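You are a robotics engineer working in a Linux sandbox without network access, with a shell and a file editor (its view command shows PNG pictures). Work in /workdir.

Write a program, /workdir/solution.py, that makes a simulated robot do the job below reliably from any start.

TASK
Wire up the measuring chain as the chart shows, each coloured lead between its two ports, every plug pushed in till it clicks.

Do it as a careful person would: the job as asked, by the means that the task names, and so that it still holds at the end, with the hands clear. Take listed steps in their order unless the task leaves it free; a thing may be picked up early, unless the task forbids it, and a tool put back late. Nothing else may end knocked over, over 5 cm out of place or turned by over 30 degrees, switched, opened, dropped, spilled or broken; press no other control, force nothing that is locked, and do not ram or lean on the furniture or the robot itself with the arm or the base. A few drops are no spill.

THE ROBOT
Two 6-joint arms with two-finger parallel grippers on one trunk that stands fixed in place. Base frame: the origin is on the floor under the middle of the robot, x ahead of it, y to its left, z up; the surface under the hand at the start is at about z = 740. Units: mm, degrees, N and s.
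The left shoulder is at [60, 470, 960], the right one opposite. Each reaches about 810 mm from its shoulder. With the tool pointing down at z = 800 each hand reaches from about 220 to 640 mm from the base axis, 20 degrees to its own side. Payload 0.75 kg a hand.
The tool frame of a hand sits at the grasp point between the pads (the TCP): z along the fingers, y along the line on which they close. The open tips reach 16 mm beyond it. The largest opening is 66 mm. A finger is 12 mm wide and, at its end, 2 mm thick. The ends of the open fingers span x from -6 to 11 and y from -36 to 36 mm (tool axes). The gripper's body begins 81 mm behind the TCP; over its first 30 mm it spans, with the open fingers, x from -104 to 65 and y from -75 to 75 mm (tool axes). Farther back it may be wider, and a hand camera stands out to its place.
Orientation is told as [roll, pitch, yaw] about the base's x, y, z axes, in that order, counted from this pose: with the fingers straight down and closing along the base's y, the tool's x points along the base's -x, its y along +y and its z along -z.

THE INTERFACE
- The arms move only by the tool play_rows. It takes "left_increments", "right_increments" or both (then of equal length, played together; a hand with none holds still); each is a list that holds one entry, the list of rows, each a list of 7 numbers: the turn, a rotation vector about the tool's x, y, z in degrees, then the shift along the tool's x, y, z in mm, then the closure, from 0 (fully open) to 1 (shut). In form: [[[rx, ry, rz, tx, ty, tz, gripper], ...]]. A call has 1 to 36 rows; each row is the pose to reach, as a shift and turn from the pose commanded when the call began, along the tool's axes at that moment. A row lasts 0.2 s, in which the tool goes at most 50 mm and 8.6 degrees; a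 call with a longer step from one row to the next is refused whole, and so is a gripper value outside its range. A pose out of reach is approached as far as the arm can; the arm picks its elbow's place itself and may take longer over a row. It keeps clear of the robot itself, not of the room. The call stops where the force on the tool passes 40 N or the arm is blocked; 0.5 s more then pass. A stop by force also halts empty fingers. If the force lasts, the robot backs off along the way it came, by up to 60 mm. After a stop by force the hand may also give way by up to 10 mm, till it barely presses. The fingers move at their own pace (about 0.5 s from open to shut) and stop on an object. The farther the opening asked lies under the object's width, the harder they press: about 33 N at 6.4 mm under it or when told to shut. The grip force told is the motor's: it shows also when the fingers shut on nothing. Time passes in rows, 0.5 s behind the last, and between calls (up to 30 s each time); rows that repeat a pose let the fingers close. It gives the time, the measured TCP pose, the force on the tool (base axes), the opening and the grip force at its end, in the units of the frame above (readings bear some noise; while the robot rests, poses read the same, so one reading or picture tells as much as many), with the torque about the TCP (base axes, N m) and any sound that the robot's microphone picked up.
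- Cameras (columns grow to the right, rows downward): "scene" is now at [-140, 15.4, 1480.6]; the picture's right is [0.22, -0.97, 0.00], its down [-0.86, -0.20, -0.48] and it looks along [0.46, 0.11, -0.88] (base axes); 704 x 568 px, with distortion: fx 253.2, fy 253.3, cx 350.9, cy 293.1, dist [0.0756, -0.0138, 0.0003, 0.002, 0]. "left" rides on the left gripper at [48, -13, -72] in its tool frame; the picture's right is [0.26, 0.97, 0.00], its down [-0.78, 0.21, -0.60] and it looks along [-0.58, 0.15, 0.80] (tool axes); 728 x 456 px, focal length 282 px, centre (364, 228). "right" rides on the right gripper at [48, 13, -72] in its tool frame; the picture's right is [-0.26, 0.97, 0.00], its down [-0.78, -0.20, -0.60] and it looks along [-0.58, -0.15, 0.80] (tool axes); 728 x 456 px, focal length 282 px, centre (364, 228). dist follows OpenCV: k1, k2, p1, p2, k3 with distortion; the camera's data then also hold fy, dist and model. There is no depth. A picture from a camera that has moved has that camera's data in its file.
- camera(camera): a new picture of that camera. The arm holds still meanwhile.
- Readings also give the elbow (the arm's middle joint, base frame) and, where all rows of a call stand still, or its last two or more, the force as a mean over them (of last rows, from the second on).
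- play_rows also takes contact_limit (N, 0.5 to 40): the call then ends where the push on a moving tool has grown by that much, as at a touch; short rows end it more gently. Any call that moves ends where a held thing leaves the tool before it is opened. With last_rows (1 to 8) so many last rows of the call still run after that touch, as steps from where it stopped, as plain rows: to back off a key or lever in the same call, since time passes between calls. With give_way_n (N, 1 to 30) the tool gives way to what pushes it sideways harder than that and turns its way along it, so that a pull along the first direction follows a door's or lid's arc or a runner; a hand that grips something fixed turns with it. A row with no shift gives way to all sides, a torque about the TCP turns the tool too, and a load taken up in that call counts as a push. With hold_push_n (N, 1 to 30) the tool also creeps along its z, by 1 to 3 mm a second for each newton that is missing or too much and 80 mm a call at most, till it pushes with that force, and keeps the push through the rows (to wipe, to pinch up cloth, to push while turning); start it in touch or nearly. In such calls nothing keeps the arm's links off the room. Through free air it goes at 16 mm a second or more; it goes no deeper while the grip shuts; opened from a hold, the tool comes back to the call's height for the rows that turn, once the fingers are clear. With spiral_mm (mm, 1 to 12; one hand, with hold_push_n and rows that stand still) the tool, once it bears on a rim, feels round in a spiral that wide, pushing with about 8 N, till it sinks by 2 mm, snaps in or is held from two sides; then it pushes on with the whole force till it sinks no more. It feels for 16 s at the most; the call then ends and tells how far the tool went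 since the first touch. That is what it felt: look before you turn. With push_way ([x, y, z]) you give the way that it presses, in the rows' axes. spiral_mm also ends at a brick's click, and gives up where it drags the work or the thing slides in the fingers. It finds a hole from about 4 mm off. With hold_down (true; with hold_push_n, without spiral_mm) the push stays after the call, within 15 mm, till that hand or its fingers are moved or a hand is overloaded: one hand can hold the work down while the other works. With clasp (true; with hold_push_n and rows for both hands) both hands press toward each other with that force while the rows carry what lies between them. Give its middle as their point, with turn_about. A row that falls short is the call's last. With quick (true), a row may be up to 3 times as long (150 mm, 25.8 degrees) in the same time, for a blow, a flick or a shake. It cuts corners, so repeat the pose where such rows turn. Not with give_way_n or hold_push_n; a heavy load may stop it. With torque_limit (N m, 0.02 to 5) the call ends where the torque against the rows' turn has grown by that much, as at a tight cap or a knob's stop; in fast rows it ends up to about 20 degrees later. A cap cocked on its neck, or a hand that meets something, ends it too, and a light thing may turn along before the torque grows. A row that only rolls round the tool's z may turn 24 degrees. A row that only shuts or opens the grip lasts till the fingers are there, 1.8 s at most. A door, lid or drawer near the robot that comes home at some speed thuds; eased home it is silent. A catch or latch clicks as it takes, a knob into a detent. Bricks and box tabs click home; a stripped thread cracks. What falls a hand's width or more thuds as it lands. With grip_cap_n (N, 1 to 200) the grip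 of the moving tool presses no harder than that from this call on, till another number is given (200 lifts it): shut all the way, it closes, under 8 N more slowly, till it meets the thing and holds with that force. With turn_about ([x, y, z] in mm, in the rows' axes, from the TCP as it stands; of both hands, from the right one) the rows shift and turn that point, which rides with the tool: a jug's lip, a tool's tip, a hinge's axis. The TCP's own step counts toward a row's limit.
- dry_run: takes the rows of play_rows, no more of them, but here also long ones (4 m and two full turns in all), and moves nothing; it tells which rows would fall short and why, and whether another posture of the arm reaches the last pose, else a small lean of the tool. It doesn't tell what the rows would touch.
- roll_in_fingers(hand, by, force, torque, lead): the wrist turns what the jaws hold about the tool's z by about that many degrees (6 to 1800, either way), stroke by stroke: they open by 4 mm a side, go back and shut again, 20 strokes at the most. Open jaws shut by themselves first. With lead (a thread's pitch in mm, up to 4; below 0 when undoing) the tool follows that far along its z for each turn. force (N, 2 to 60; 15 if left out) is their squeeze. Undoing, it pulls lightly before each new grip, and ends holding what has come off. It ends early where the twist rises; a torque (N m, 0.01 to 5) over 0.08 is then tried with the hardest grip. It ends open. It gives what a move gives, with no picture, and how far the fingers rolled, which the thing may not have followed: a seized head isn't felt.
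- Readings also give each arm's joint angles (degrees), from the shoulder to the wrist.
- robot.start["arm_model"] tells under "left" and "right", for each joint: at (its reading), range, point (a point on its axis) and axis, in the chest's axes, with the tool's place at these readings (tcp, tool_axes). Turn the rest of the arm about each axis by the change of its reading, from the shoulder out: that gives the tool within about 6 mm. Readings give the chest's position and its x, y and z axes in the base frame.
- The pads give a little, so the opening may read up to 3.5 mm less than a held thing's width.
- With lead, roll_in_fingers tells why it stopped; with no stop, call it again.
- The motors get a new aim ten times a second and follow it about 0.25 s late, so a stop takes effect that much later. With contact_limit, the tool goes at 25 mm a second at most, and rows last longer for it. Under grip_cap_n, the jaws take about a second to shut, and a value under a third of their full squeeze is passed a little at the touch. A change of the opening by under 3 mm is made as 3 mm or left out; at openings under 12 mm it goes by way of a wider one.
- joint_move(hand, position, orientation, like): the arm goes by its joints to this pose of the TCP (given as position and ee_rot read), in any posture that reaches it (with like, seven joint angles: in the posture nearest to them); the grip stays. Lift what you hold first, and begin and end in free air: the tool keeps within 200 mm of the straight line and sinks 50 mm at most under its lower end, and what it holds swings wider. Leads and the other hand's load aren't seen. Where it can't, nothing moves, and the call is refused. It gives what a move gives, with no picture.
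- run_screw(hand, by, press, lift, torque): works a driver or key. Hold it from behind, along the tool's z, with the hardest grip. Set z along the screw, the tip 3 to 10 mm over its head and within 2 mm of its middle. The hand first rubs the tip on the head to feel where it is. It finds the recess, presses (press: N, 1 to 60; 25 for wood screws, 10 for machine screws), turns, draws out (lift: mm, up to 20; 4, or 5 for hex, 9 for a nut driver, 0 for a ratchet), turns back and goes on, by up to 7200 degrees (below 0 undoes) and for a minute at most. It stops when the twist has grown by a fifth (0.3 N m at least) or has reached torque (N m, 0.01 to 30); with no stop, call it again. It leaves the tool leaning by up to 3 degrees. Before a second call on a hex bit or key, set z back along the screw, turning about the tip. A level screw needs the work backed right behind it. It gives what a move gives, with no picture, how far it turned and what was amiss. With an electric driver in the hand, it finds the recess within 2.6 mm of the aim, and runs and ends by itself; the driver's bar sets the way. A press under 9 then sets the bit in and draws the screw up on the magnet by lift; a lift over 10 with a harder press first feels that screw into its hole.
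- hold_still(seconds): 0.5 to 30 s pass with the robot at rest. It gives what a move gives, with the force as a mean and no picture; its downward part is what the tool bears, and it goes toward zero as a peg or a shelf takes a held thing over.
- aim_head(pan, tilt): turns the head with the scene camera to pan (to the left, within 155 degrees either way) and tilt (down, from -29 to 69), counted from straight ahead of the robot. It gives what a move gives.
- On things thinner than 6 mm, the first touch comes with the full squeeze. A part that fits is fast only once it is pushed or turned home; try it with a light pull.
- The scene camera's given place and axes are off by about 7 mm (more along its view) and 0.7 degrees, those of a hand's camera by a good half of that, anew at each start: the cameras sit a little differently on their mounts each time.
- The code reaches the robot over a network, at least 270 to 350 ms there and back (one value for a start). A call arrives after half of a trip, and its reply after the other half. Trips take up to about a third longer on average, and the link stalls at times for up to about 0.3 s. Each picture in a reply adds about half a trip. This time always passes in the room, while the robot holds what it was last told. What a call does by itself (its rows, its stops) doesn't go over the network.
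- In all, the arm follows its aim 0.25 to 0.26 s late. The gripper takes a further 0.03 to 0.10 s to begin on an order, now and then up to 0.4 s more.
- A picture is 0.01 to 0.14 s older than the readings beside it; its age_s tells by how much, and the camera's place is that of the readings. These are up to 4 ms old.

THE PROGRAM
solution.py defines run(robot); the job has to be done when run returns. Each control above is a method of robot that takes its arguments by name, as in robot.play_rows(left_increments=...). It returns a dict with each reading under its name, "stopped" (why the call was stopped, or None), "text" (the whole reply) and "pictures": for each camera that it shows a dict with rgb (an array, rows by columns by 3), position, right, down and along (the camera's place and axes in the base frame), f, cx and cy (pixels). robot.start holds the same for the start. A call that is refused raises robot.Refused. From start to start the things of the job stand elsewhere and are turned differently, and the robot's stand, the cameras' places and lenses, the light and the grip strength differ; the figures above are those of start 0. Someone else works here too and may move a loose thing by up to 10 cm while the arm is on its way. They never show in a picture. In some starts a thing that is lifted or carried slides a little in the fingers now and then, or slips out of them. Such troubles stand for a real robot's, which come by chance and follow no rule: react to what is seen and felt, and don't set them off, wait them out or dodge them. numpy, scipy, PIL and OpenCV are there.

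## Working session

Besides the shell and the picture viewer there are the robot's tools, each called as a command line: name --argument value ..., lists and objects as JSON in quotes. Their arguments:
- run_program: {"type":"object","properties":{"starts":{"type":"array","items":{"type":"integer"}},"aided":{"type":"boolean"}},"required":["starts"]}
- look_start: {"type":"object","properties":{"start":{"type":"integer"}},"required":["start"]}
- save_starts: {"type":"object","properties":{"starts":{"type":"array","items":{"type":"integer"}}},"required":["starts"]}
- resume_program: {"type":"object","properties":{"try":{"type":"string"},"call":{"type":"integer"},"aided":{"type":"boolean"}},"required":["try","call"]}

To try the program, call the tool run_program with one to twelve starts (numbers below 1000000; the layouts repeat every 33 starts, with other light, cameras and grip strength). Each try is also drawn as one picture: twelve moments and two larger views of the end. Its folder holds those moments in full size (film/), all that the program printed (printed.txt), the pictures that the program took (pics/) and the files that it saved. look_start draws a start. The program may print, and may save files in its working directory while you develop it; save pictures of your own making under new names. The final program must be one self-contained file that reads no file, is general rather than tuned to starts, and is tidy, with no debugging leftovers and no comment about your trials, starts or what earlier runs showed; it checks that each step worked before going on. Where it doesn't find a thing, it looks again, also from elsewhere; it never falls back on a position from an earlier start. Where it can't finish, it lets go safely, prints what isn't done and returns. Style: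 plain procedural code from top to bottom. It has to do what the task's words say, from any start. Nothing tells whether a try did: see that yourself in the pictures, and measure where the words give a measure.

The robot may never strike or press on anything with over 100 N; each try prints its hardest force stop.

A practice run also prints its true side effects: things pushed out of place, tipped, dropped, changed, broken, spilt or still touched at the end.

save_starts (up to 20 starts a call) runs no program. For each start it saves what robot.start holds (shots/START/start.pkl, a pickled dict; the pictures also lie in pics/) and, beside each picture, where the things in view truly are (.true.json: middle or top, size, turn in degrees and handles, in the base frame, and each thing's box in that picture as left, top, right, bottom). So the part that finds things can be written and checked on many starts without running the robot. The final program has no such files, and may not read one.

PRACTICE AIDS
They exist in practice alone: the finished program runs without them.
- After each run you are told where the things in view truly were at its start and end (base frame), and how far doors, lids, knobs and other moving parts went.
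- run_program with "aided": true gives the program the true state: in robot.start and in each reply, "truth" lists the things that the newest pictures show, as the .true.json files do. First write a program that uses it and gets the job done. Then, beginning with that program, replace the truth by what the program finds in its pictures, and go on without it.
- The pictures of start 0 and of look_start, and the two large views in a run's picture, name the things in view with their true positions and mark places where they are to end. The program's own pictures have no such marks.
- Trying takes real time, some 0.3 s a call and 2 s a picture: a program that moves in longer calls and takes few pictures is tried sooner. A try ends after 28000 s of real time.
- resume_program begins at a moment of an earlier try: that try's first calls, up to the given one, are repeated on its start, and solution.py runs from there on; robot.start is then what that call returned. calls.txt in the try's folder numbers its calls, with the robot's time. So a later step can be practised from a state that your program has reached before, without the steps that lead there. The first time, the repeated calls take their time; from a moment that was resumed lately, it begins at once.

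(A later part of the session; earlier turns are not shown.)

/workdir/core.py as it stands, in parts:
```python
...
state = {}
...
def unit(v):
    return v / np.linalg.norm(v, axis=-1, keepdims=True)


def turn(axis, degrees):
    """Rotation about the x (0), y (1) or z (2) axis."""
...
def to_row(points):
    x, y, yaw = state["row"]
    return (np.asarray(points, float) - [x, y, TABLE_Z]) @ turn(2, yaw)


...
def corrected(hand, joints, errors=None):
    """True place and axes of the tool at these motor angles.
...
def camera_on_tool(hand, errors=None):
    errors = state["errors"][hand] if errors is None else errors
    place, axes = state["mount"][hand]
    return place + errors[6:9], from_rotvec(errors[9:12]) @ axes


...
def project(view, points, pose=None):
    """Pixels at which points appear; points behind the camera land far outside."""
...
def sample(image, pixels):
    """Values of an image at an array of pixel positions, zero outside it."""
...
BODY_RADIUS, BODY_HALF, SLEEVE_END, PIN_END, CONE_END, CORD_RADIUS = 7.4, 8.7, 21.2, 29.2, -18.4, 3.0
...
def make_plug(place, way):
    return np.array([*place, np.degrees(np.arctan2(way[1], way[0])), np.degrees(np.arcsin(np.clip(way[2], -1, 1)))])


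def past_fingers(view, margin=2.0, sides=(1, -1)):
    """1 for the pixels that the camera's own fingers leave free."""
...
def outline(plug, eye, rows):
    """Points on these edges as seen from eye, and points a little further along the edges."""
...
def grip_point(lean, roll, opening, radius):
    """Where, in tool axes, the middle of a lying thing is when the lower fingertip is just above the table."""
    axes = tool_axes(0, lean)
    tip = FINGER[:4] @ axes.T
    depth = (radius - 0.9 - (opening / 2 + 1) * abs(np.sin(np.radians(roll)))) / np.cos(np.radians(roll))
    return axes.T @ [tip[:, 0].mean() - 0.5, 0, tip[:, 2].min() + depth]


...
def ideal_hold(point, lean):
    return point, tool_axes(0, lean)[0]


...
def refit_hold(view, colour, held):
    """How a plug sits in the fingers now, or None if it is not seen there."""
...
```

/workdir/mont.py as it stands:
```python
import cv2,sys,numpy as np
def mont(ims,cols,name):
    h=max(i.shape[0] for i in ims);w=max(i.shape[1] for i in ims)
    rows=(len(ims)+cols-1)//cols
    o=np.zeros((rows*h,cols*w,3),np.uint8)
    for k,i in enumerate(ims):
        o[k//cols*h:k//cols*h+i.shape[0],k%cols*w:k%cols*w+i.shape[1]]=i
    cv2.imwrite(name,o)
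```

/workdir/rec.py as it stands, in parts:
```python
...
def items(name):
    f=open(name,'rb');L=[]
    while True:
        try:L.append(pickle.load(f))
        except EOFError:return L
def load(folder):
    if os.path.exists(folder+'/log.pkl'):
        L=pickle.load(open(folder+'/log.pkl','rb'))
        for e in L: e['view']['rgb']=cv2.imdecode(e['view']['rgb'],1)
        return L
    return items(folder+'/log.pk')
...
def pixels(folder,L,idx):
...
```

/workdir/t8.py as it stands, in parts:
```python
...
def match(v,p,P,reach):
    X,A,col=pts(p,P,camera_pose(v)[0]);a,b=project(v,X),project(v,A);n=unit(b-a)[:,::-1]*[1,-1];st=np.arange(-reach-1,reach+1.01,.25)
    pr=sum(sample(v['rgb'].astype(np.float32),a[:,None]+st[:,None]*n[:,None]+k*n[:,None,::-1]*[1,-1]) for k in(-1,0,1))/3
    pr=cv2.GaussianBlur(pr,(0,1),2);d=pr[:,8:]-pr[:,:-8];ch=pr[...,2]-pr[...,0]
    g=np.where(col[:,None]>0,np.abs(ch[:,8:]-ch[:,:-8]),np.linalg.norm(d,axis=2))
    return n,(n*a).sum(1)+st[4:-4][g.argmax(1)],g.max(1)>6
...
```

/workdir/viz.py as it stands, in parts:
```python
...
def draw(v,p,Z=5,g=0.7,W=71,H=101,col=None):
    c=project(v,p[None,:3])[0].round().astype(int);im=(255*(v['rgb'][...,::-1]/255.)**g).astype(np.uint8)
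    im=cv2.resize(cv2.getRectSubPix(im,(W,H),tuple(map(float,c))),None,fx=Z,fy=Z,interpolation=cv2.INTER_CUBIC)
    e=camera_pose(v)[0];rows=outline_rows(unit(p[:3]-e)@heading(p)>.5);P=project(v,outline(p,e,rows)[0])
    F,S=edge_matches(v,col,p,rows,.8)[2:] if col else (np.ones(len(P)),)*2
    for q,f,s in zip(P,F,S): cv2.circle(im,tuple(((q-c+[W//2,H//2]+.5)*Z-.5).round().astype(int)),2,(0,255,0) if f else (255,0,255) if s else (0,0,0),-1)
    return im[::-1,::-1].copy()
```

View /workdir/start0/pics/000_scene.png

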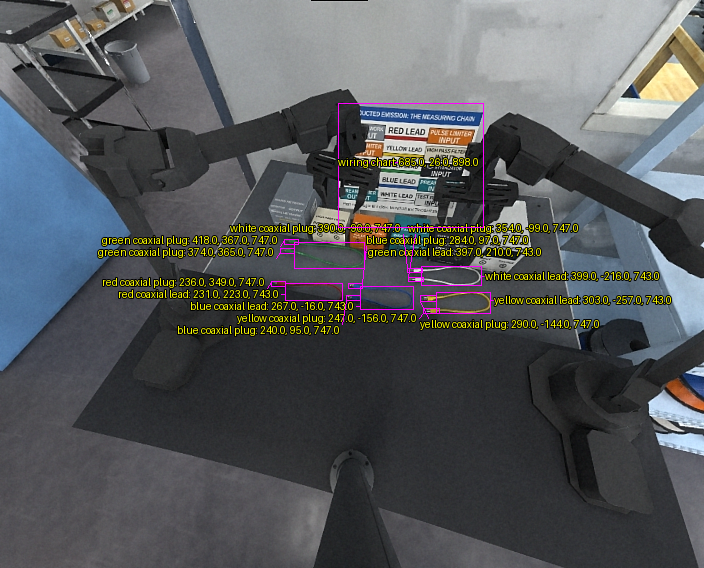

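```bash
cd /workdir && cat rec.py tplan.py tpush.py mock.py
```

```text
# development recorder: keeps every view (without pixels) with the calibration and the truth
import pickle,copy,cv2,numpy as np,time,glob,os
cv2.setNumThreads(1)
def snap(state): return copy.deepcopy({k:x for k,x in state.items() if k not in('robot','reply','sightings')})
def P(*a):
    with open('trace.txt','a') as f: print(*a,file=f)
def install(core,robot):
    np.set_printoptions(suppress=True,linewidth=190,precision=1)
    look=core['look'];state=core['state'];last={};f=open('log.pk','wb');g=open('moves.pk','wb')
    class R:
        Refused=robot.Refused;start=robot.start;n=0
        def __getattr__(s,k):
            def fn(**kw):
                r=getattr(robot,k)(**kw);R.n+=1
                if 'truth' in r: last['truth']=r['truth']
                if k not in('camera','dry_run'):
                    x=[l[:110] for l in r['text'].split('\n') if not l.startswith(('right_','left_','chest','head','time','left joints','right joints','stops so far'))]
                    if (x and x not in([''],['heard: snap'])) or k=='joint_move': P('   #',R.n,k,x)
                return r
            return fn
    def look2(c):
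        v=look(c);w={k:x for k,x in v.items() if k!='rgb'}
        pickle.dump(dict(view=w,call=R.n,tag=last.get('tag'),truth=last.get('truth'),reply={k:x for k,x in state['reply'].items() if k not in('pictures','truth')},state=snap(state)),f);f.flush()
        return v
    core['look']=look2
    play=core['play']
    def play2(hand,aims,*a,**k):
        r=play(hand,aims,*a,**k)
        pickle.dump(dict(hand=hand,call=R.n,tag=last.get('tag'),aim=core['inverse'](hand,*state['aim'][hand]),q=core['read_joints'](hand),goal=state['goal'][hand].copy(),stop=r,errors=state['errors'][hand].copy(),
            reply={k:x for k,x in state['reply'].items() if k.startswith(hand+'_') or k in('time','heard')}),g);g.flush()
        return r
    core['play']=play2
    return R(),last
def items(name):
    f=open(name,'rb');L=[]
    while True:
        try:L.append(pickle.load(f))
        except EOFError:return L
def load(folder):
    if os.path.exists(folder+'/log.pkl'):
        L=pickle.load(open(folder+'/log.pkl','rb'))
        for e in L: e['view']['rgb']=cv2.imdecode(e['view']['rgb'],1)
        return L
    return items(folder+'/log.pk')
def resume(core,robot,folder,call,base=None):
    e=[e for e in load('/workdir/runs/'+folder) if e['call']==call][0]
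    type(robot).n=base or call;st=core['state'];st.clear();st.update(e['state']);st.update(robot=robot,reply=e['reply'],sightings=[]);return e
def pixels(folder,L,idx):
    F=sorted((f for f in glob.glob(folder+'/pics/*.png') if not os.path.basename(f).startswith('000_')),key=lambda f:int(os.path.basename(f).split('_')[0]))
    F=F[len(F)-len(L):] if len(F)>len(L) else F
    out=[]
    for i in idx:
        v=dict(L[i]['view'])
        if 'rgb' not in v:
            assert v['camera'] in F[i],(F[i],v['camera']);v['rgb']=np.ascontiguousarray(cv2.imread(F[i])[...,::-1])
        out.append(v)
    return out
import rec,time,sys
from core import *
from mont import mont
np.set_printoptions(suppress=True,linewidth=190,precision=1)
def getmap(folder,call):
    L=rec.load('runs/'+folder);i=[k for k,e in enumerate(L) if e['call']==call][0]
    state.clear();state.update(L[i]['state']);state['reply']=L[i]['reply']
    return map_table(rec.pixels('runs/'+folder,L,range(i-5,i+1)))
def mapim(tb,g=None):
    im=np.full(MAP_SIZE[::-1]+(3,),60,np.float32);near=np.full(MAP_SIZE[::-1],np.inf)
    for v in tb['views']:
        t=top_view(v,tb['corner'],MAP_SIZE);b=t['distance']<near;near[b]=t['distance'][b];im[b]=t['image'][b][:,::-1]*90
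    im=np.clip(im,0,255).astype(np.uint8);P=lambda p:tuple(np.round(p[:2]-tb['corner']).astype(int).tolist())
    for c in tb['plugs']:
        for s,p in tb['plugs'][c]: cv2.circle(im,P(p[:3]+30*heading(p)),3,(255,0,255),-1)
    if g:
        cv2.circle(im,P(g['target']),16,(0,255,255),1)
        if 'end' in g: e=g['end'];cv2.arrowedLine(im,P(e),P(e[:3]+30*turn(2,e[3])[:,0]),(0,255,255),1)
    return im.transpose(1,0,2)[::-1,::-1].copy()
pl=lambda p:np.r_[to_row(p[:3])[:2],p[3]].round().astype(int)
def show(g): return g and (g['colour'],g['port'],g['hand'],'r%.0f'%g['radius'],str(pl(g['target'])),'turn',g['turned'],'lean',g['lean'],'roll',g['roll'],g.get('plugging roll'),'op %.0f cost %.1f'%(g['opening'],g['cost']),'end' in g and (g.get('trail'),str(pl(g['place']))))
if __name__=='__main__':
    ims=[]
    for a in sys.argv[1:]:
        f,c=a.split(':');tb=getmap(f,int(c));t=time.time();g=choose_grip(tb);print(a,show(g),round(time.time()-t,1));ims.append(mapim(tb,g))
    mont(ims,1,'v/a.png')
def sheet(items,name='v/a.png',cols=2,s=.68):
    mont([cv2.resize(mapim(getmap(f,c))[:,120:-80],None,fx=s,fy=s,interpolation=cv2.INTER_AREA) for f,c in items],cols,name)
from tplan import *
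import re
def pushes(f):
    M={m['call']:m for m in rec.items('runs/%s/moves.pk'%f)};L=rec.load('runs/'+f);T=open('runs/%s/trace.txt'%f).read().split('\n');state.update(L[-1]['state'])
    for l in T:
        if l.startswith('GRIP'): g=l
        m=re.match(r'  @(\d+) run_in',l)
        if m: c0=int(m[1])
        m=re.match(r'  @(\d+) push (\w+)',l)
        if m:
            c1=int(m[1]);h=M[c0]['hand'];p0=corrected(h,M[c0]['q'])[0]
            print(g.split('(')[1][:22],M[c0]['q'].round(),m[2])
            print('   ',' | '.join('%s F%s%s%s'%((corrected(h,M[c]['q'])[0]-p0-[4.5,0,0]).round(1),np.round(M[c]['reply'][h+'_force']).astype(int),'B'*bool(M[c]['stop']),'*'*('heard' in M[c]['reply'])) for c in range(c0+2,c1) if c in M))
if __name__=='__main__':
    for f in sys.argv[1:]: pushes(f)
import core,devrun,os,sys
from tplan import *
class Mock:
    class Refused(Exception):pass
    def __init__(s,pic,p_click=1.):
        s.pose={h:state['aim'][h] for h in HANDS};s.w={h:66. for h in HANDS};s.t=0;s.pic=pic;s.held=13.5;s.p=p_click;s.start=s.reply()
    def reply(s,**k):
        r=dict(time=s.t,text='',stopped=None,pictures={},**k)
        for h in HANDS:
            p,a=s.pose[h];r[h+'_position']=p.tolist();r[h+'_ee_rot']=Rotation.from_matrix(a@tool_axes(0,0)).as_euler('xyz',degrees=True).tolist();r[h+'_width']=s.w[h];r[h+'_gripper_force']=0;r[h+'_force']=[0,0,0]
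        return r
    def play_rows(s,**k):
        h=[h for h in HANDS if h+'_increments' in k][0];R=np.array(k[h+'_increments'][0]);assert len(R)<=36
        last=np.zeros(7)
        for r in R:
            assert np.linalg.norm(r[3:6]-last[3:6])<50 and np.linalg.norm(to_rotvec(from_rotvec(last[:3]).T@from_rotvec(r[:3])))<8.6 and 0<=r[6]<=1;last=r
        p,a=s.pose[h];s.pose[h]=(p+a@r[3:6],a@from_rotvec(r[:3]));s.t+=.2*len(R)+.8;s.w[h]=max(66*(1-r[6]),s.held)
        return s.reply(**({'heard':'snap'} if to_row(s.pose[h][0])[0]>-10 and np.random.rand()<s.p else {}))
    def camera(s,camera):
        r=s.reply();r['pictures']={camera:dict(rgb=s.pic['rgb'],f=282,cx=364,cy=228)};return r
if __name__=='__main__':
    tb=getmap('018_start0',70);os.makedirs('/tmp/m',exist_ok=True);os.chdir('/tmp/m')
    fa,rh=core.find_again,core.refit_hold
    core.find_again=lambda v,g:(fa(v,g),g['target'])[1];core.refit_hold=lambda v,c,h:(rh(v,c,h),h)[1]
    m=Mock(tb['views'][0]);state['robot']=devrun.install(m)
    c='blue';plug=tb['plugs'][c][0][1];w=plugging_ways(9);cord=trace_cord(tb,c,plug[:3]+CONE_END*heading(plug),plug[3]+180,270)
    for g,m.held,m.p in((choose_grip(tb),13.5,1),(plan_plugging(tb,c,plug,9,w),13.5,0),(plan_shift(tb,c,plug,cord,9,w),13.5,0),(plan_shift(tb,c,None,cord,9,w),5,0),(plan_shift(tb,c,None,cord,9,w),0,0)):
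        print(show(g));core.act(g);core.scan();print(m.t)
    lay_down('right',ideal_hold(g['point'],20))
```

View /workdir/runs/020_start0/film.png

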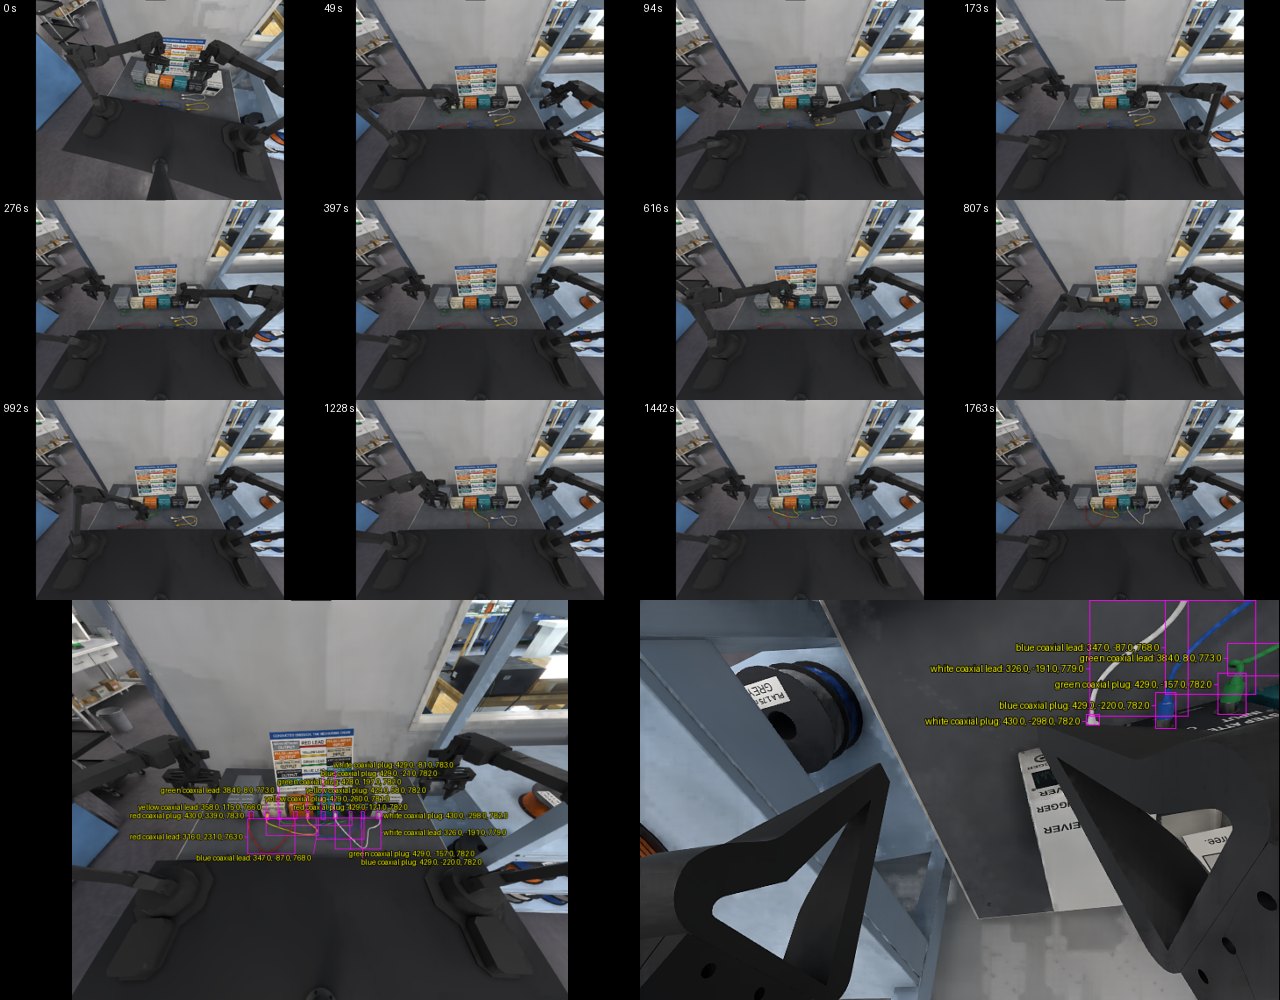

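```bash
cd /workdir && cat viz.py mont.py; cat > t1.py <<'E'
from tplan import *
for f,calls,col in (('020_start0',(131,155,179,296),'blue'),('020_start10',(107,130,152,337),'white')):
    L=rec.load('runs/'+f)
    for e in L:
        if any(c-8<=e['call']<=c for c in calls):
            T=[t for t in e['truth'] if col in t['name'] and 'plug' in t['name']]
            if T: print(f,e['call'],[{k:v for k,v in t.items() if k not in('name','box','size')} for t in T])
E
python3 t1.py | cut -c1-330 | head -40
```

```text
from core import *
def draw(v,p,Z=5,g=0.7,W=71,H=101,col=None):
    c=project(v,p[None,:3])[0].round().astype(int);im=(255*(v['rgb'][...,::-1]/255.)**g).astype(np.uint8)
    im=cv2.resize(cv2.getRectSubPix(im,(W,H),tuple(map(float,c))),None,fx=Z,fy=Z,interpolation=cv2.INTER_CUBIC)
    e=camera_pose(v)[0];rows=outline_rows(unit(p[:3]-e)@heading(p)>.5);P=project(v,outline(p,e,rows)[0])
    F,S=edge_matches(v,col,p,rows,.8)[2:] if col else (np.ones(len(P)),)*2
    for q,f,s in zip(P,F,S): cv2.circle(im,tuple(((q-c+[W//2,H//2]+.5)*Z-.5).round().astype(int)),2,(0,255,0) if f else (255,0,255) if s else (0,0,0),-1)
    return im[::-1,::-1].copy()
import cv2,sys,numpy as np
def mont(ims,cols,name):
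    h=max(i.shape[0] for i in ims);w=max(i.shape[1] for i in ims)
    rows=(len(ims)+cols-1)//cols
    o=np.zeros((rows*h,cols*w,3),np.uint8)
    for k,i in enumerate(ims):
        o[k//cols*h:k//cols*h+i.shape[0],k%cols*w:k%cols*w+i.shape[1]]=i
    cv2.imwrite(name,o)
020_start0 123 [{'centre': [249.0, -12.0, 748.0], 'yaw': 0.0, 'tilt': 90, 'foot_top_z': [739.0, 756.0]}, {'centre': [429.0, -221.0, 783.0], 'yaw': -98.0, 'tilt': 88, 'foot_top_z': [773.0, 792.0]}]
020_start0 126 [{'centre': [249.0, -12.0, 748.0], 'yaw': 0.0, 'tilt': 90, 'foot_top_z': [739.0, 756.0]}, {'centre': [429.0, -221.0, 783.0], 'yaw': -98.0, 'tilt': 88, 'foot_top_z': [773.0, 792.0]}]
020_start0 131 [{'centre': [392.0, -13.0, 781.0], 'yaw': -93.0, 'tilt': 89, 'foot_top_z': [771.0, 791.0]}, {'centre': [429.0, -221.0, 782.0], 'yaw': -96.0, 'tilt': 89, 'foot_top_z': [773.0, 792.0]}]
020_start0 148 [{'centre': [427.0, -20.0, 783.0], 'yaw': -93.0, 'tilt': 88, 'foot_top_z': [772.0, 794.0]}, {'centre': [429.0, -220.0, 782.0], 'yaw': -90.0, 'tilt': 90, 'foot_top_z': [773.0, 791.0]}]
020_start0 150 [{'centre': [427.0, -20.0, 783.0], 'yaw': -93.0, 'tilt': 88, 'foot_top_z': [772.0, 794.0]}, {'centre': [429.0, -220.0, 782.0], 'yaw': -90.0, 'tilt': 90, 'foot_top_z': [773.0, 791.0]}]
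020_start0 152 [{'centre': [427.0, -20.0, 783.0], 'yaw': -93.0, 'tilt': 88, 'foot_top_z': [772.0, 794.0]}, {'centre': [429.0, -220.0, 782.0], 'yaw': -90.0, 'tilt': 90, 'foot_top_z': [773.0, 791.0]}]
020_start0 154 [{'centre': [427.0, -20.0, 783.0], 'yaw': -93.0, 'tilt': 88, 'foot_top_z': [772.0, 794.0]}, {'centre': [429.0, -220.0, 782.0], 'yaw': -90.0, 'tilt': 90, 'foot_top_z': [773.0, 791.0]}]
020_start0 172 [{'centre': [424.0, -24.0, 784.0], 'yaw': -99.0, 'tilt': 86, 'foot_top_z': [773.0, 794.0]}, {'centre': [429.0, -220.0, 782.0], 'yaw': -88.0, 'tilt': 91, 'foot_top_z': [773.0, 791.0]}]
020_start0 174 [{'centre': [424.0, -24.0, 784.0], 'yaw': -99.0, 'tilt': 86, 'foot_top_z': [773.0, 794.0]}, {'centre': [429.0, -220.0, 782.0], 'yaw': -88.0, 'tilt': 91, 'foot_top_z': [773.0, 791.0]}]
020_start0 176 [{'centre': [424.0, -24.0, 784.0], 'yaw': -99.0, 'tilt': 86, 'foot_top_z': [773.0, 794.0]}, {'centre': [429.0, -220.0, 782.0], 'yaw': -88.0, 'tilt': 91, 'foot_top_z': [773.0, 791.0]}]
020_start0 178 [{'centre': [424.0, -24.0, 784.0], 'yaw': -99.0, 'tilt': 86, 'foot_top_z': [773.0, 794.0]}, {'centre': [429.0, -220.0, 782.0], 'yaw': -88.0, 'tilt': 91, 'foot_top_z': [773.0, 791.0]}]
020_start0 289 [{'centre': [429.0, -20.0, 783.0], 'yaw': -160.0, 'tilt': 88, 'foot_top_z': [774.0, 791.0]}, {'centre': [429.0, -220.0, 782.0], 'yaw': -85.0, 'tilt': 91, 'foot_top_z': [772.0, 791.0]}]
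020_start0 291 [{'centre': [429.0, -20.0, 783.0], 'yaw': -160.0, 'tilt': 88, 'foot_top_z': [774.0, 791.0]}, {'centre': [429.0, -220.0, 782.0], 'yaw': -85.0, 'tilt': 91, 'foot_top_z': [772.0, 791.0]}]
020_start0 293 [{'centre': [429.0, -20.0, 783.0], 'yaw': -160.0, 'tilt': 88, 'foot_top_z': [774.0, 791.0]}, {'centre': [429.0, -220.0, 782.0], 'yaw': -85.0, 'tilt': 91, 'foot_top_z': [772.0, 791.0]}]
020_start0 296 [{'centre': [429.0, -20.0, 783.0], 'yaw': -160.0, 'tilt': 88, 'foot_top_z': [774.0, 791.0]}, {'centre': [429.0, -220.0, 782.0], 'yaw': -85.0, 'tilt': 91, 'foot_top_z': [772.0, 791.0]}]
020_start10 99 [{'centre': [480.0, -303.0, 748.0], 'yaw': 136.0, 'tilt': 90, 'foot_top_z': [740.0, 755.0]}, {'centre': [528.0, -349.0, 782.0], 'yaw': -97.0, 'tilt': 89, 'foot_top_z': [774.0, 790.0]}]
020_start10 102 [{'centre': [480.0, -303.0, 748.0], 'yaw': 136.0, 'tilt': 90, 'foot_top_z': [740.0, 755.0]}, {'centre': [528.0, -349.0, 782.0], 'yaw': -97.0, 'tilt': 89, 'foot_top_z': [774.0, 790.0]}]
020_start10 107 [{'centre': [493.0, -123.0, 782.0], 'yaw': 52.0, 'tilt': 91, 'foot_top_z': [773.0, 790.0]}, {'centre': [528.0, -349.0, 782.0], 'yaw': -94.0, 'tilt': 90, 'foot_top_z': [774.0, 790.0]}]
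020_start10 123 [{'centre': [527.0, -132.0, 781.0], 'yaw': 85.0, 'tilt': 91, 'foot_top_z': [772.0, 791.0]}, {'centre': [528.0, -349.0, 782.0], 'yaw': -88.0, 'tilt': 90, 'foot_top_z': [774.0, 790.0]}]
020_start10 125 [{'centre': [527.0, -132.0, 781.0], 'yaw': 85.0, 'tilt': 91, 'foot_top_z': [772.0, 791.0]}, {'centre': [528.0, -349.0, 782.0], 'yaw': -88.0, 'tilt': 90, 'foot_top_z': [774.0, 790.0]}]
020_start10 127 [{'centre': [527.0, -132.0, 781.0], 'yaw': 85.0, 'tilt': 91, 'foot_top_z': [772.0, 791.0]}, {'centre': [528.0, -349.0, 782.0], 'yaw': -88.0, 'tilt': 90, 'foot_top_z': [774.0, 790.0]}]
020_start10 129 [{'centre': [527.0, -132.0, 781.0], 'yaw': 85.0, 'tilt': 91, 'foot_top_z': [772.0, 791.0]}, {'centre': [528.0, -349.0, 782.0], 'yaw': -88.0, 'tilt': 90, 'foot_top_z': [774.0, 790.0]}]
020_start10 145 [{'centre': [526.0, -134.0, 783.0], 'yaw': 148.0, 'tilt': 86, 'foot_top_z': [774.0, 793.0]}, {'centre': [528.0, -348.0, 782.0], 'yaw': -86.0, 'tilt': 90, 'foot_top_z': [774.0, 790.0]}]
020_start10 147 [{'centre': [526.0, -134.0, 783.0], 'yaw': 148.0, 'tilt': 86, 'foot_top_z': [774.0, 793.0]}, {'centre': [528.0, -348.0, 782.0], 'yaw': -86.0, 'tilt': 90, 'foot_top_z': [774.0, 790.0]}]
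020_start10 149 [{'centre': [526.0, -134.0, 783.0], 'yaw': 148.0, 'tilt': 86, 'foot_top_z': [774.0, 793.0]}, {'centre': [528.0, -348.0, 782.0], 'yaw': -86.0, 'tilt': 90, 'foot_top_z': [774.0, 790.0]}]
020_start10 151 [{'centre': [526.0, -134.0, 783.0], 'yaw': 148.0, 'tilt': 86, 'foot_top_z': [774.0, 793.0]}, {'centre': [528.0, -348.0, 782.0], 'yaw': -86.0, 'tilt': 90, 'foot_top_z': [774.0, 790.0]}]
020_start10 330 [{'centre': [526.0, -134.0, 778.0], 'yaw': -1.0, 'tilt': 100, 'foot_top_z': [767.0, 790.0]}, {'centre': [528.0, -348.0, 782.0], 'yaw': -79.0, 'tilt': 91, 'foot_top_z': [774.0, 790.0]}]
020_start10 332 [{'centre': [526.0, -134.0, 778.0], 'yaw': -1.0, 'tilt': 100, 'foot_top_z': [767.0, 790.0]}, {'centre': [528.0, -348.0, 782.0], 'yaw': -79.0, 'tilt': 91, 'foot_top_z': [774.0, 790.0]}]
020_start10 334 [{'centre': [526.0, -134.0, 778.0], 'yaw': -1.0, 'tilt': 100, 'foot_top_z': [767.0, 790.0]}, {'centre': [528.0, -348.0, 782.0], 'yaw': -79.0, 'tilt': 91, 'foot_top_z': [774.0, 790.0]}]
020_start10 336 [{'centre': [526.0, -134.0, 778.0], 'yaw': -1.0, 'tilt': 100, 'foot_top_z': [767.0, 790.0]}, {'centre': [528.0, -348.0, 782.0], 'yaw': -79.0, 'tilt': 91, 'foot_top_z': [774.0, 790.0]}]
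```

```bash
cd /workdir && grep -E '#' runs/020_start10/trace.txt | head -8 | cut -c1-400; sed -n '108,120p' runs/020_start10/calls.txt | cut -c1-250; cat > t1.py <<'E'
from tplan import *
for f,a,b in (('020_start10',108,119),('020_start0',133,143),('020_start0',105,112)):
    L=rec.load('runs/'+f);state.update(L[-1]['state'])
    for m in rec.items('runs/%s/moves.pk'%f):
        if a<=m['call']<=b:
            h=m['hand'];p,ax=corrected(h,m['q']);print(m['call'],to_row(p),'q',m['q'],'aim-q',m['aim']-m['q'],np.array(m['reply'][h+'_force']),np.array(m['reply'][h+'_wrist_torque'])*10,m['reply'][h+'_width'],m['stop'] and m['stop'][:20])
E
python3 t1.py
```

```text
   # 112 play_rows ['stopped in row 5 (right hand): the arm was blocked; the commanded pose is now the measured one']
   # 114 play_rows ['the right tool went since the first touch: [2.6, -0.8, 0.2]']
   # 115 play_rows ['the right tool went since the first touch: [1.3, -1.0, 4.3]']
   # 117 play_rows ['stopped in row 3 (right hand): the force on the tool passed its limit at 40 N (the readings are from after the']
   # 137 play_rows ['stopped in row 4 (right hand): the force on the tool passed its limit at 40 N (the readings are from after the']
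   # 350 play_rows ['heard: snap', 'stopped in row 5 (right hand): the arm was blocked; the commanded pose is now the measured one']
   # 457 play_rows ['the left tool went since the first touch: [2.3, -0.9, -1.4]', 'heard: snap', 'stopped in row 3 (left hand): it sank and bears again, or is held from two sides; the commanded pose is now th']
   # 565 play_rows ['stopped in row 5 (right hand): the arm was blocked; the commanded pose is now the measured one']
108 244.0 s play_rows
109 245.4 s play_rows
110 248.4 s play_rows
111 250.4 s play_rows
112 252.2 s play_rows
113 254.0 s play_rows
114 271.6 s play_rows
115 288.6 s play_rows
116 290.0 s play_rows
117 291.4 s play_rows
118 295.6 s play_rows
119 295.9 s camera
120 298.7 s play_rows
108 [ -34.9 -101.7   46.9] q [ 42.   54.9  68.  -22.8  42.3  58. ] aim-q [-0.4  0.4 -0.6  0.1  0.3 -0.4] [-6.9 -5.4  1.8] [ 0.3 -0.6 -0.1] 13.7 None
109 [ -29.5 -100.6   46.6] q [ 41.7  56.1  65.6 -21.9  44.   56.4] aim-q [-0.7  0.2 -0.4 -0.1 -0.5 -0.3] [-10.5  -7.7   3.5] [ 0.5 -1.2 -0.8] 13.7 None
110 [ -26.2 -101.1   46.9] q [ 41.4  56.3  65.2 -21.8  43.7  55.7] aim-q [-4.4 -0.4 -0.9 -2.2 -1.1  0.4] [-18.8  -1.9   3. ] [-1.   3.2  0.1] 13.7 None
111 [ -25.7 -101.2   46.7] q [ 41.4  56.3  65.1 -22.   43.7  55.7] aim-q [-4.4 -0.4 -0.8 -2.  -1.1  0.3] [-22.5  -5.1   2. ] [0.3 0.1 1.6] 13.7 None
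112 [ -25.5 -101.5   47. ] q [ 41.5  56.3  65.1 -22.4  43.8  56.1] aim-q [0. 0. 0. 0. 0. 0.] [ 1.1 -0.1  1.7] [0.5 0.  0.7] 13.7 stopped in row 5 (ri
113 [ -25.6 -101.6   47. ] q [ 41.5  56.3  65.2 -22.4  43.8  56.1] aim-q [ 0.  0. -0.  0.  0. -0.] [1.7 0.5 2. ] [-1.2  1.2  0.4] 13.7 None
114 [ -22.7 -102.    47.7] q [ 40.4  57.2  62.4 -17.6  46.4  49. ] aim-q [ 1.1 -0.9  2.7 -4.8 -2.6  7. ] [-19.6  -4.7   1.9] [1.4 2.  0.8] 13.7 None
115 [ -21.6 -102.8   52.1] q [ 39.9  57.4  60.7 -15.6  48.8  44.5] aim-q [ 0.5 -0.2  1.7 -2.1 -2.4  4.6] [-24.5  -2.8  -8.5] [0.2 1.2 1.1] 13.7 None
116 [  -8.5 -108.6   58.5] q [ 38.6  57.4  59.6 -15.5  48.5  44.1] aim-q [ 1.3 -0.   1.2 -0.   0.3  0.3] [-13.8   4.3  -6.6] [ 0.6  0.1 -1.5] 27.4 None
117 [  -8.6 -110.6   64.4] q [ 38.5  56.4  60.5 -15.9  48.3  44.6] aim-q [0. 0. 0. 0. 0. 0.] [-7.9 -5.2  4. ] [-0.5  0.4 -0.4] 25.6 stopped in row 3 (ri
118 [-155.8  -40.4  235.3] q [49.3 42.6 49.1  2.8 85.6 30.3] aim-q [ 0.2  0.4 -1.3  0.   0.8  0. ] [-6.9 -8.6 -1.9] [ 0.  -0.6 -0.8] 65.5 None
133 [-42.3 -38.9  53.7] q [ 61.   56.4  65.4 -31.8  47.9  82.4] aim-q [-0.5  0.3 -0.8  0.8  0.  -0.7] [-4.9 -6.7  1.8] [ 0.5 -0.6  0. ] 13.3 None
134 [-34.5 -39.1  54.3] q [ 60.2  57.   64.1 -31.2  48.2  80.9] aim-q [-0.5  0.4 -0.9  0.8 -0.  -0.6] [-5.7 -6.9  2.2] [ 0.6 -0.4 -0.6] 13.3 None
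135 [-29.8 -40.1  55.3] q [ 59.8  57.   64.1 -31.6  47.7  80.3] aim-q [-5.4  0.1 -1.4 -1.4  0.2 -0.1] [-17.5  -4.8  -0.2] [1.1 2.8 1.1] 13.3 None
136 [-28.5 -39.6  55.8] q [ 59.8  57.1  63.9 -32.1  47.7  80.5] aim-q [0. 0. 0. 0. 0. 0.] [2.2 4.7 1.2] [-1.9  0.3 -0.8] 13.3 stopped in row 6 (ri
137 [-27.9 -40.   56. ] q [ 59.8  57.   64.1 -32.5  47.6  80.1] aim-q [0. 0. 0. 0. 0. 0.] [2.6 4.8 2.7] [-1.7 -0.3 -0.2] 13.3 stopped in row 5 (ri
138 [-28. -40.  56.] q [ 59.8  57.   64.1 -32.5  47.6  80.1] aim-q [-0.  0. -0.  0.  0. -0.] [2.2 4.5 1. ] [-1.4 -0.5  0.1] 13.3 None
139 [-23.2 -40.6  55.5] q [ 58.2  58.2  60.4 -26.1  50.4  70.1] aim-q [ 1.6 -1.2  3.7 -6.4 -2.8 10. ] [-20.4  -6.5  -2.1] [-2.7  3.1 -2.1] 13.7 None
140 [-22.7 -40.3  55.5] q [ 58.2  57.7  61.7 -27.2  48.6  72.6] aim-q [-0.   0.6 -1.4  1.1  1.8 -2.5] [-15.9  -3.4   1.9] [-0.9  4.6 -2.5] 13.7 None
141 [ -9.8 -44.2  57.8] q [ 57.1  57.6  61.8 -28.7  47.3  73.1] aim-q [ 1.1  0.  -0.1  1.6  1.3 -0.5] [-10.3  -0.6   1.8] [ 0.   2.  -1.6] 24.6 None
142 [ -9.7 -63.7 179.5] q [ 56.9  44.4  62.  -27.5  58.4  68.5] aim-q [ 3.5 -0.3 -1.7  2.9  2.3 -0.8] [-0.2  0.6 -4.3] [ 0.7 -0.9 -0.2] 24.6 None
143 [-127.4 -108.1  239.9] q [55.7 27.2 72.5  2.4 73.1 38.1] aim-q [ 2.9  0.7 -1.7  2.3  2.7  0.8] [3.7 8.6 1. ] [-1.   0.  -0.5] 65.9 None
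105 [ -28.9 -238.9   53.3] q [ 48.1  38.7 102.9 -51.2  37.2  88.4] aim-q [-2.8  0.  -0.7 -2.3  0.1  0.8] [-15.3  -0.9   2.9] [-0.3  2.7 -1.6] 13.3 None
106 [ -25.1 -238.8   54.2] q [ 47.8  38.8 102.8 -52.5  36.9  89.2] aim-q [-2.5 -0.1 -0.7 -1.1  0.4  0.1] [-14.6  -1.2   1.9] [0.1 1.3 1.7] 13.3 None
107 [ -23.8 -238.2   55.1] q [ 47.8  38.8 102.5 -52.6  37.   89.3] aim-q [-2.5 -0.1 -0.4 -1.   0.3 -0. ] [-10.1  -1.4  -1. ] [1.3 0.4 1.6] 13.3 None
108 [ -23.9 -237.9   55. ] q [ 47.7  38.9 102.3 -52.   37.1  89. ] aim-q [ 0.  -0.   0.2 -0.6 -0.2  0.3] [-2.3 -1.6  0.3] [ 1.  -0.3 -0.1] 13.3 None
109 [ -17.  -237.8   56. ] q [ 45.8  39.8  97.9 -42.   39.6  76.3] aim-q [0. 0. 0. 0. 0. 0.] [-0.1  2.   0.9] [-1.   1.  -0.5] 13.3 stopped in row 3 (ri
110 [ -16.6 -237.8   56.2] q [ 45.8  39.8  98.  -42.2  39.5  76.3] aim-q [ 0.   0.  -0.1  0.2  0.1  0. ] [ 0.6  1.  -0.5] [ 0.2  0.5 -1. ] 26.5 None
111 [ -48.1 -238.3  174.5] q [ 49.2  22.5  97.9 -32.   54.4  64. ] aim-q [ 0.1 -0.5 -1.   0.4  0.5 -0.3] [ 0.2 -0.5 -3.6] [ 0.2 -0.6 -0.1] 26.5 None
112 [-156.7  -92.1  238.7] q [59.3 28.1 71.3  3.9 75.1 39.2] aim-q [-0.1  0.9 -1.5  0.8  0.7 -0.2] [-4.8 -6.6 -2.1] [ 0.5 -0.8 -0.8] 65.9 None
```

```bash
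cd /workdir && cat > thold.py <<'E'
from tplan import *
import re,viz,core,pickle,os
def cases(f):
    T=open('runs/%s/trace.txt'%f).read().split('\n');out=[]
    for l in T:
        if l.startswith('GRIP') and '(' in l: g=eval(l[l.index('('):])
        m=re.match(r'  @(\d+) take \S+ \S+ \[(.*)\]',l)
        if m: d=np.array(m[2].split(),float)
        m=re.match(r'  @(\d+) refit',l)
        if m: out.append((int(m[1]),g[0],g[1],g[8],g[10],float(g[12].split()[1]),d))
    L=rec.load('runs/'+f);res=[]
    for c,col,port,lean,roll,op,d in out:
        i=[k for k,e in enumerate(L) if e['call']==c][0];v=rec.pixels('runs/'+f,L,[i])[0]
        res.append(dict(f=f,call=c,colour=col,port=port,view=v,state=L[i]['state'],truth=L[i]['truth'],held=ideal_hold(grip_point(lean,roll,op,BODY_RADIUS)+d,lean)))
    return res
def use(c): state.clear();state.update(c['state'])
def plug_of(v,h): p,a=corrected(v['camera'],v['joints']);return make_plug(p+a@h[0],a@h[1])
if __name__=='__main__':
    C=[c for f in sys.argv[2:] for c in cases(f) if sys.argv[1] in(c['colour'],'all')];ims=[]
    ang=lambda w:np.degrees([np.arcsin(w[1]),np.arctan2(w[2],-w[0])])
    for c in C:
        use(c);v=c['view'];r=refit_hold(v,c['colour'],c['held']);print(c['f'],c['call'],c['colour'],r and (r[0]-c['held'][0],ang(r[1])-ang(c['held'][1])))
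        ims.append(viz.draw(v,plug_of(v,r or c['held']),Z=3,W=101,H=141,col=c['colour']))
    mont(ims,4,'v/a.png')
E
python3 thold.py white 020_start0 020_start10
```

```text
020_start0 78 white None
020_start0 676 white (array([-1.1, -0.4,  4.3]), array([ -0.5, -11.4]))
020_start0 685 white (array([ 1.4, -0.1,  2.1]), array([0.6, 3.9]))
020_start0 715 white (array([-0.1, -0. ,  2. ]), array([ 0.2, -0.3]))
020_start10 78 white (array([-0.5, -0.3,  1. ]), array([-0.4,  0.1]))
020_start10 107 white (array([-0.6, -0.2,  1. ]), array([-0.3,  0.5]))
020_start10 896 white (array([ 1.1, -0.2,  1.8]), array([0.3, 3.7]))
```

View /workdir/v/a.png

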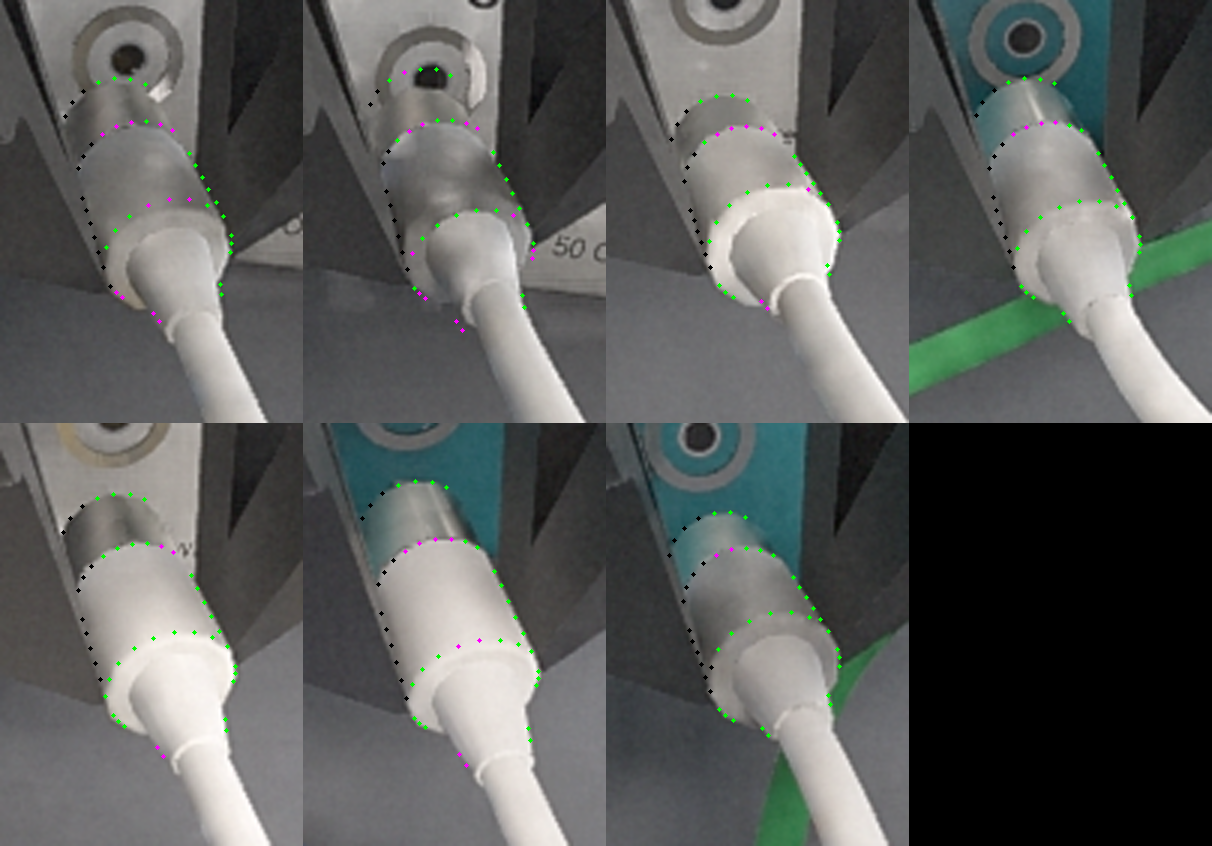

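```bash
cd /workdir && cat > t2.py <<'E'
from thold import *
HELD_EDGES = np.array([(s, BODY_RADIUS, side * 86, 0) for s in (-6, -2, 2, 6, 12, 17) for side in (1, -1)]
                      + [(s, np.interp(s, (CONE_END, -BODY_HALF), (3.3, 5.3)), side * 105, 0) for s in (-14, -15.5, -17) for side in (1, -1)]
                      + [(s, BODY_RADIUS, angle, 1) for s in (BODY_HALF, SLEEVE_END) for angle in np.linspace(-66, 66, 10)]
                      + [(-BODY_HALF, BODY_RADIUS, angle, 1) for angle in np.linspace(-120, 120, 15)]
                      + [(s, radius, angle, 1) for s, radius in ((-BODY_HALF, 5.3), (CONE_END, 3.3)) for angle in np.linspace(-70, 70, 6)]).T[:, :, None]
def outline2(plug,eye,rows):
    return outline(plug,eye,[*rows,0])
def refit2(view,held):
    eye=camera_on_tool(view['camera'])
    free=past_fingers(view,0.0,[-np.sign(-eye[0][1])])
    point,way=held
    shades=np.log(view['rgb'].astype(np.float32)+20)
    base=make_plug(point,way)
    best=np.zeros(5)
    for blur,spans in ((1.5,[(7,.5),(0,1),(6,.5),(24,3),(0,1)]),(.9,[(.6,.2),(.6,.3),(.6,.2),(3,1),(1.5,.75)]),(.9,[(.4,.1),(.2,.1),(.4,.1),(2,.5),(.5,.5)])):
        smooth=cv2.GaussianBlur(shades,(0,0),blur)
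        gx,gy=cv2.Sobel(smooth,-1,1,0)*blur/8,cv2.Sobel(smooth,-1,0,1)*blur/8
        field=np.sum((gx+1j*gy)**2,axis=2);power=np.sqrt(np.sum(gx**2+gy**2,axis=2))
        field=np.dstack([field.real,field.imag])/(power*(power+.05)+1e-4)[...,None]*free[...,None]
        field=field.astype(np.float32)
        xs,ys,zs,pitches,yaws=[b+np.arange(-r,r+1e-6,s) for b,(r,s) in zip(best,spans)]
        shifts=np.array(np.meshgrid(xs,ys,zs)).reshape(3,-1).T;top=-np.inf
        for pitch in pitches:
            for yaw in yaws:
                w=turn(1,pitch)@unit(way+[0,np.radians(yaw),0])
                P,A=outline2(make_plug(point+best[:3],w),eye[0],HELD_EDGES)
                t=unit(project(view,A,eye)-project(view,P,eye))@[1,1j]
                F=sample(field,project(view,P+(shifts-best[:3])[:,None],eye))
                sc=-(F[...,0]*(t**2).real+F[...,1]*(t**2).imag).mean(axis=1)-1e-3*(np.sum((shifts/[2.5,.5,2.5])**2,axis=1)+(pitch/8)**2+yaw**2)
                if sc.max()>top: top,cand=sc.max(),(np.r_[shifts[sc.argmax()],pitch,yaw],w)
        best=cand[0]
    return top,(point+best[:3],cand[1]),best
def draw2(v,h,Z=3,W=91,H=131):
    eye=camera_on_tool(v['camera']);c=project(v,h[0][None],eye)[0].round().astype(int);im=(255*(v['rgb'][...,::-1]/255.)**.7).astype(np.uint8)
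    im=cv2.resize(cv2.getRectSubPix(im,(W,H),tuple(map(float,c))),None,fx=Z,fy=Z,interpolation=cv2.INTER_CUBIC)
    for q in project(v,outline2(make_plug(*h),eye[0],HELD_EDGES)[0],eye): cv2.circle(im,tuple(((q-c+[W//2,H//2]+.5)*Z-.5).round().astype(int)),1,(255,0,255),-1)
    return im[::-1,::-1].copy()
if __name__=='__main__':
    C=[c for f in sys.argv[2:] for c in cases(f)];ims=[]
    ang=lambda w:np.degrees([np.arcsin(w[1]),np.arctan2(w[2],-w[0])])
    for c in C:
        use(c);v=c['view'];r=refit_hold(v,c['colour'],c['held']);t=time.time();s,h,b=refit2(v,c['held']);t=time.time()-t
        print(c['f'][4:],c['call'],c['colour'],r and (str(r[0]-c['held'][0]),str(ang(r[1])-ang(c['held'][1]))),'| %.2f'%s,h[0]-c['held'][0],ang(h[1])-ang(c['held'][1]),'dpin',r and (h[0]+PIN_END*h[1]-r[0]-PIN_END*r[1]),'%.1fs'%t)
        if c['colour'] in sys.argv[1]: ims.append(draw2(v,h))
    mont(ims,5,'v/a.png')
E
python3 t2.py white,yellow 020_start0 020_start10
```

```text
start0 78 white None | 0.40 [ 0.5 -0.1  1.2] [ 0. -1.] dpin None 0.1s
start0 101 blue ('[-0.6 -0.   1.6]', '[ 0.5 -1.1]') | 0.39 [-0.5 -0.2  1.8] [ 0.7 -3. ] dpin [-0.4 -0.  -0.6] 0.1s
start0 131 blue ('[-1.5 -0.4  1.7]', '[-0.1 -2.3]') | 0.37 [-0.5 -0.5  0.9] [-0.5 -1.5] dpin [ 1.2 -0.3 -0.5] 0.1s
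start0 271 blue ('[-1.1 -0.1  1.3]', '[ 0.  -0.9]') | 0.42 [-1.2 -0.3  1.9] [ 0. -3.] dpin [-0.5 -0.2 -0.4] 0.1s
start0 303 green ('[-1.3  0.1  2.8]', '[ 0.  -0.4]') | 0.42 [-0.6  0.   2.1] [ 0. -1.] dpin [ 0.7 -0.1 -1. ] 0.1s
start0 438 green ('[-0.4 -0.2  1.7]', '[ 0.4 -1.5]') | 0.40 [-0.1 -0.1  1.4] [ 1.  -2.5] dpin [ 0.   0.4 -0.7] 0.1s
start0 470 yellow ('[0.3 0.4 2. ]', '[  0. -11.]') | 0.41 [0.9 0.  2.7] [  0. -16.] dpin [-0.2 -0.4 -1.7] 0.1s
start0 499 red ('[-0.5 -0.1  2.1]', '[-0.1 -0.9]') | 0.41 [-0.1  0.3  2.4] [ 0.2 -1. ] dpin [0.3 0.5 0.3] 0.1s
start0 552 yellow ('[0.6 0.  2.2]', '[ 0.5 -5. ]') | 0.38 [0.2 0.3 3.7] [-0.7 -6. ] dpin [-0.6 -0.4  1.1] 0.1s
start0 606 red ('[-0.5 -0.   1.4]', '[0.3 0.9]') | 0.41 [-0.4 -0.1  2.1] [-0.7 -1. ] dpin [-0.4 -0.6 -0.1] 0.1s
start0 676 white ('[-1.1 -0.4  4.3]', '[ -0.5 -11.4]') | 0.30 [-0.3 -0.4  3.5] [-1.5 -0.5] dpin [ 3.2 -0.5  4.2] 0.1s
start0 685 white ('[ 1.4 -0.1  2.1]', '[0.6 3.9]') | 0.44 [ 1.5 -0.2  2.3] [0.7 2.5] dpin [-0.3 -0.  -0.4] 0.1s
start0 715 white ('[-0.1 -0.   2. ]', '[ 0.2 -0.3]') | 0.40 [0.  0.  2.3] [0.7 0. ] dpin [0.2 0.3 0.4] 0.1s
start10 78 white ('[-0.5 -0.3  1. ]', '[-0.4  0.1]') | 0.41 [ 0.5 -0.2  0. ] [ 0.2 -0.5] dpin [ 0.8  0.5 -1.3] 0.1s
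start10 107 white ('[-0.6 -0.2  1. ]', '[-0.3  0.5]') | 0.44 [-0.2 -0.4  0.8] [ 0.  -0.5] dpin [ 0.3 -0.  -0.7] 0.1s
start10 315 blue ('[-0.4 -0.4  0.3]', '[ 0.4 -0.6]') | 0.42 [ 0.2 -0.4  0. ] [ 0.7 -2.5] dpin [ 0.4  0.2 -1.2] 0.1s
start10 344 blue ('[-0.4 -0.4 -0. ]', '[ 0.2 -0.2]') | 0.37 [ 0.3 -0.4 -0.5] [ 0.7 -1. ] dpin [ 0.5  0.2 -0.9] 0.1s
start10 417 green ('[-0.4 -0.4  1.1]', '[-0. -9.]') | 0.39 [ 0.4 -0.4  0.5] [ -0.7 -10. ] dpin [ 0.8 -0.4 -1.1] 0.1s
start10 448 green ('[-0.7  0.3  1. ]', '[ 1.2 -0.4]') | 0.45 [0.1 0.3 0.1] [ 1.5 -1.5] dpin [ 0.6  0.2 -1.5] 0.1s
start10 480 red ('[ 0.1 -0.   1.3]', '[ 0.7 -0.8]') | 0.37 [0.7 0.2 1.4] [ 0.7 -1. ] dpin [0.6 0.2 0. ] 0.1s
start10 509 red ('[-0.8  0.2  1.5]', '[ 1.1 -1.4]') | 0.48 [-0.3  0.5  0.8] [ 1.  -1.5] dpin [ 0.5  0.2 -0.8] 0.1s
start10 560 yellow ('[-0.2 -0.3 -0.3]', '[-0.   7.5]') | 0.31 [ 0.9 -0.1 -1.5] [0.5 7. ] dpin [ 1.   0.5 -1.4] 0.1s
start10 614 yellow ('[-0.8  0.2  0.6]', '[0.5 7.7]') | 0.45 [ 0.1  0.5 -0.5] [1.2 8. ] dpin [ 0.9  0.7 -1. ] 0.1s
start10 896 white ('[ 1.1 -0.2  1.8]', '[0.3 3.7]') | 0.40 [ 1.8 -0.3  1. ] [0. 3.] dpin [ 0.5 -0.2 -1.1] 0.1s
```

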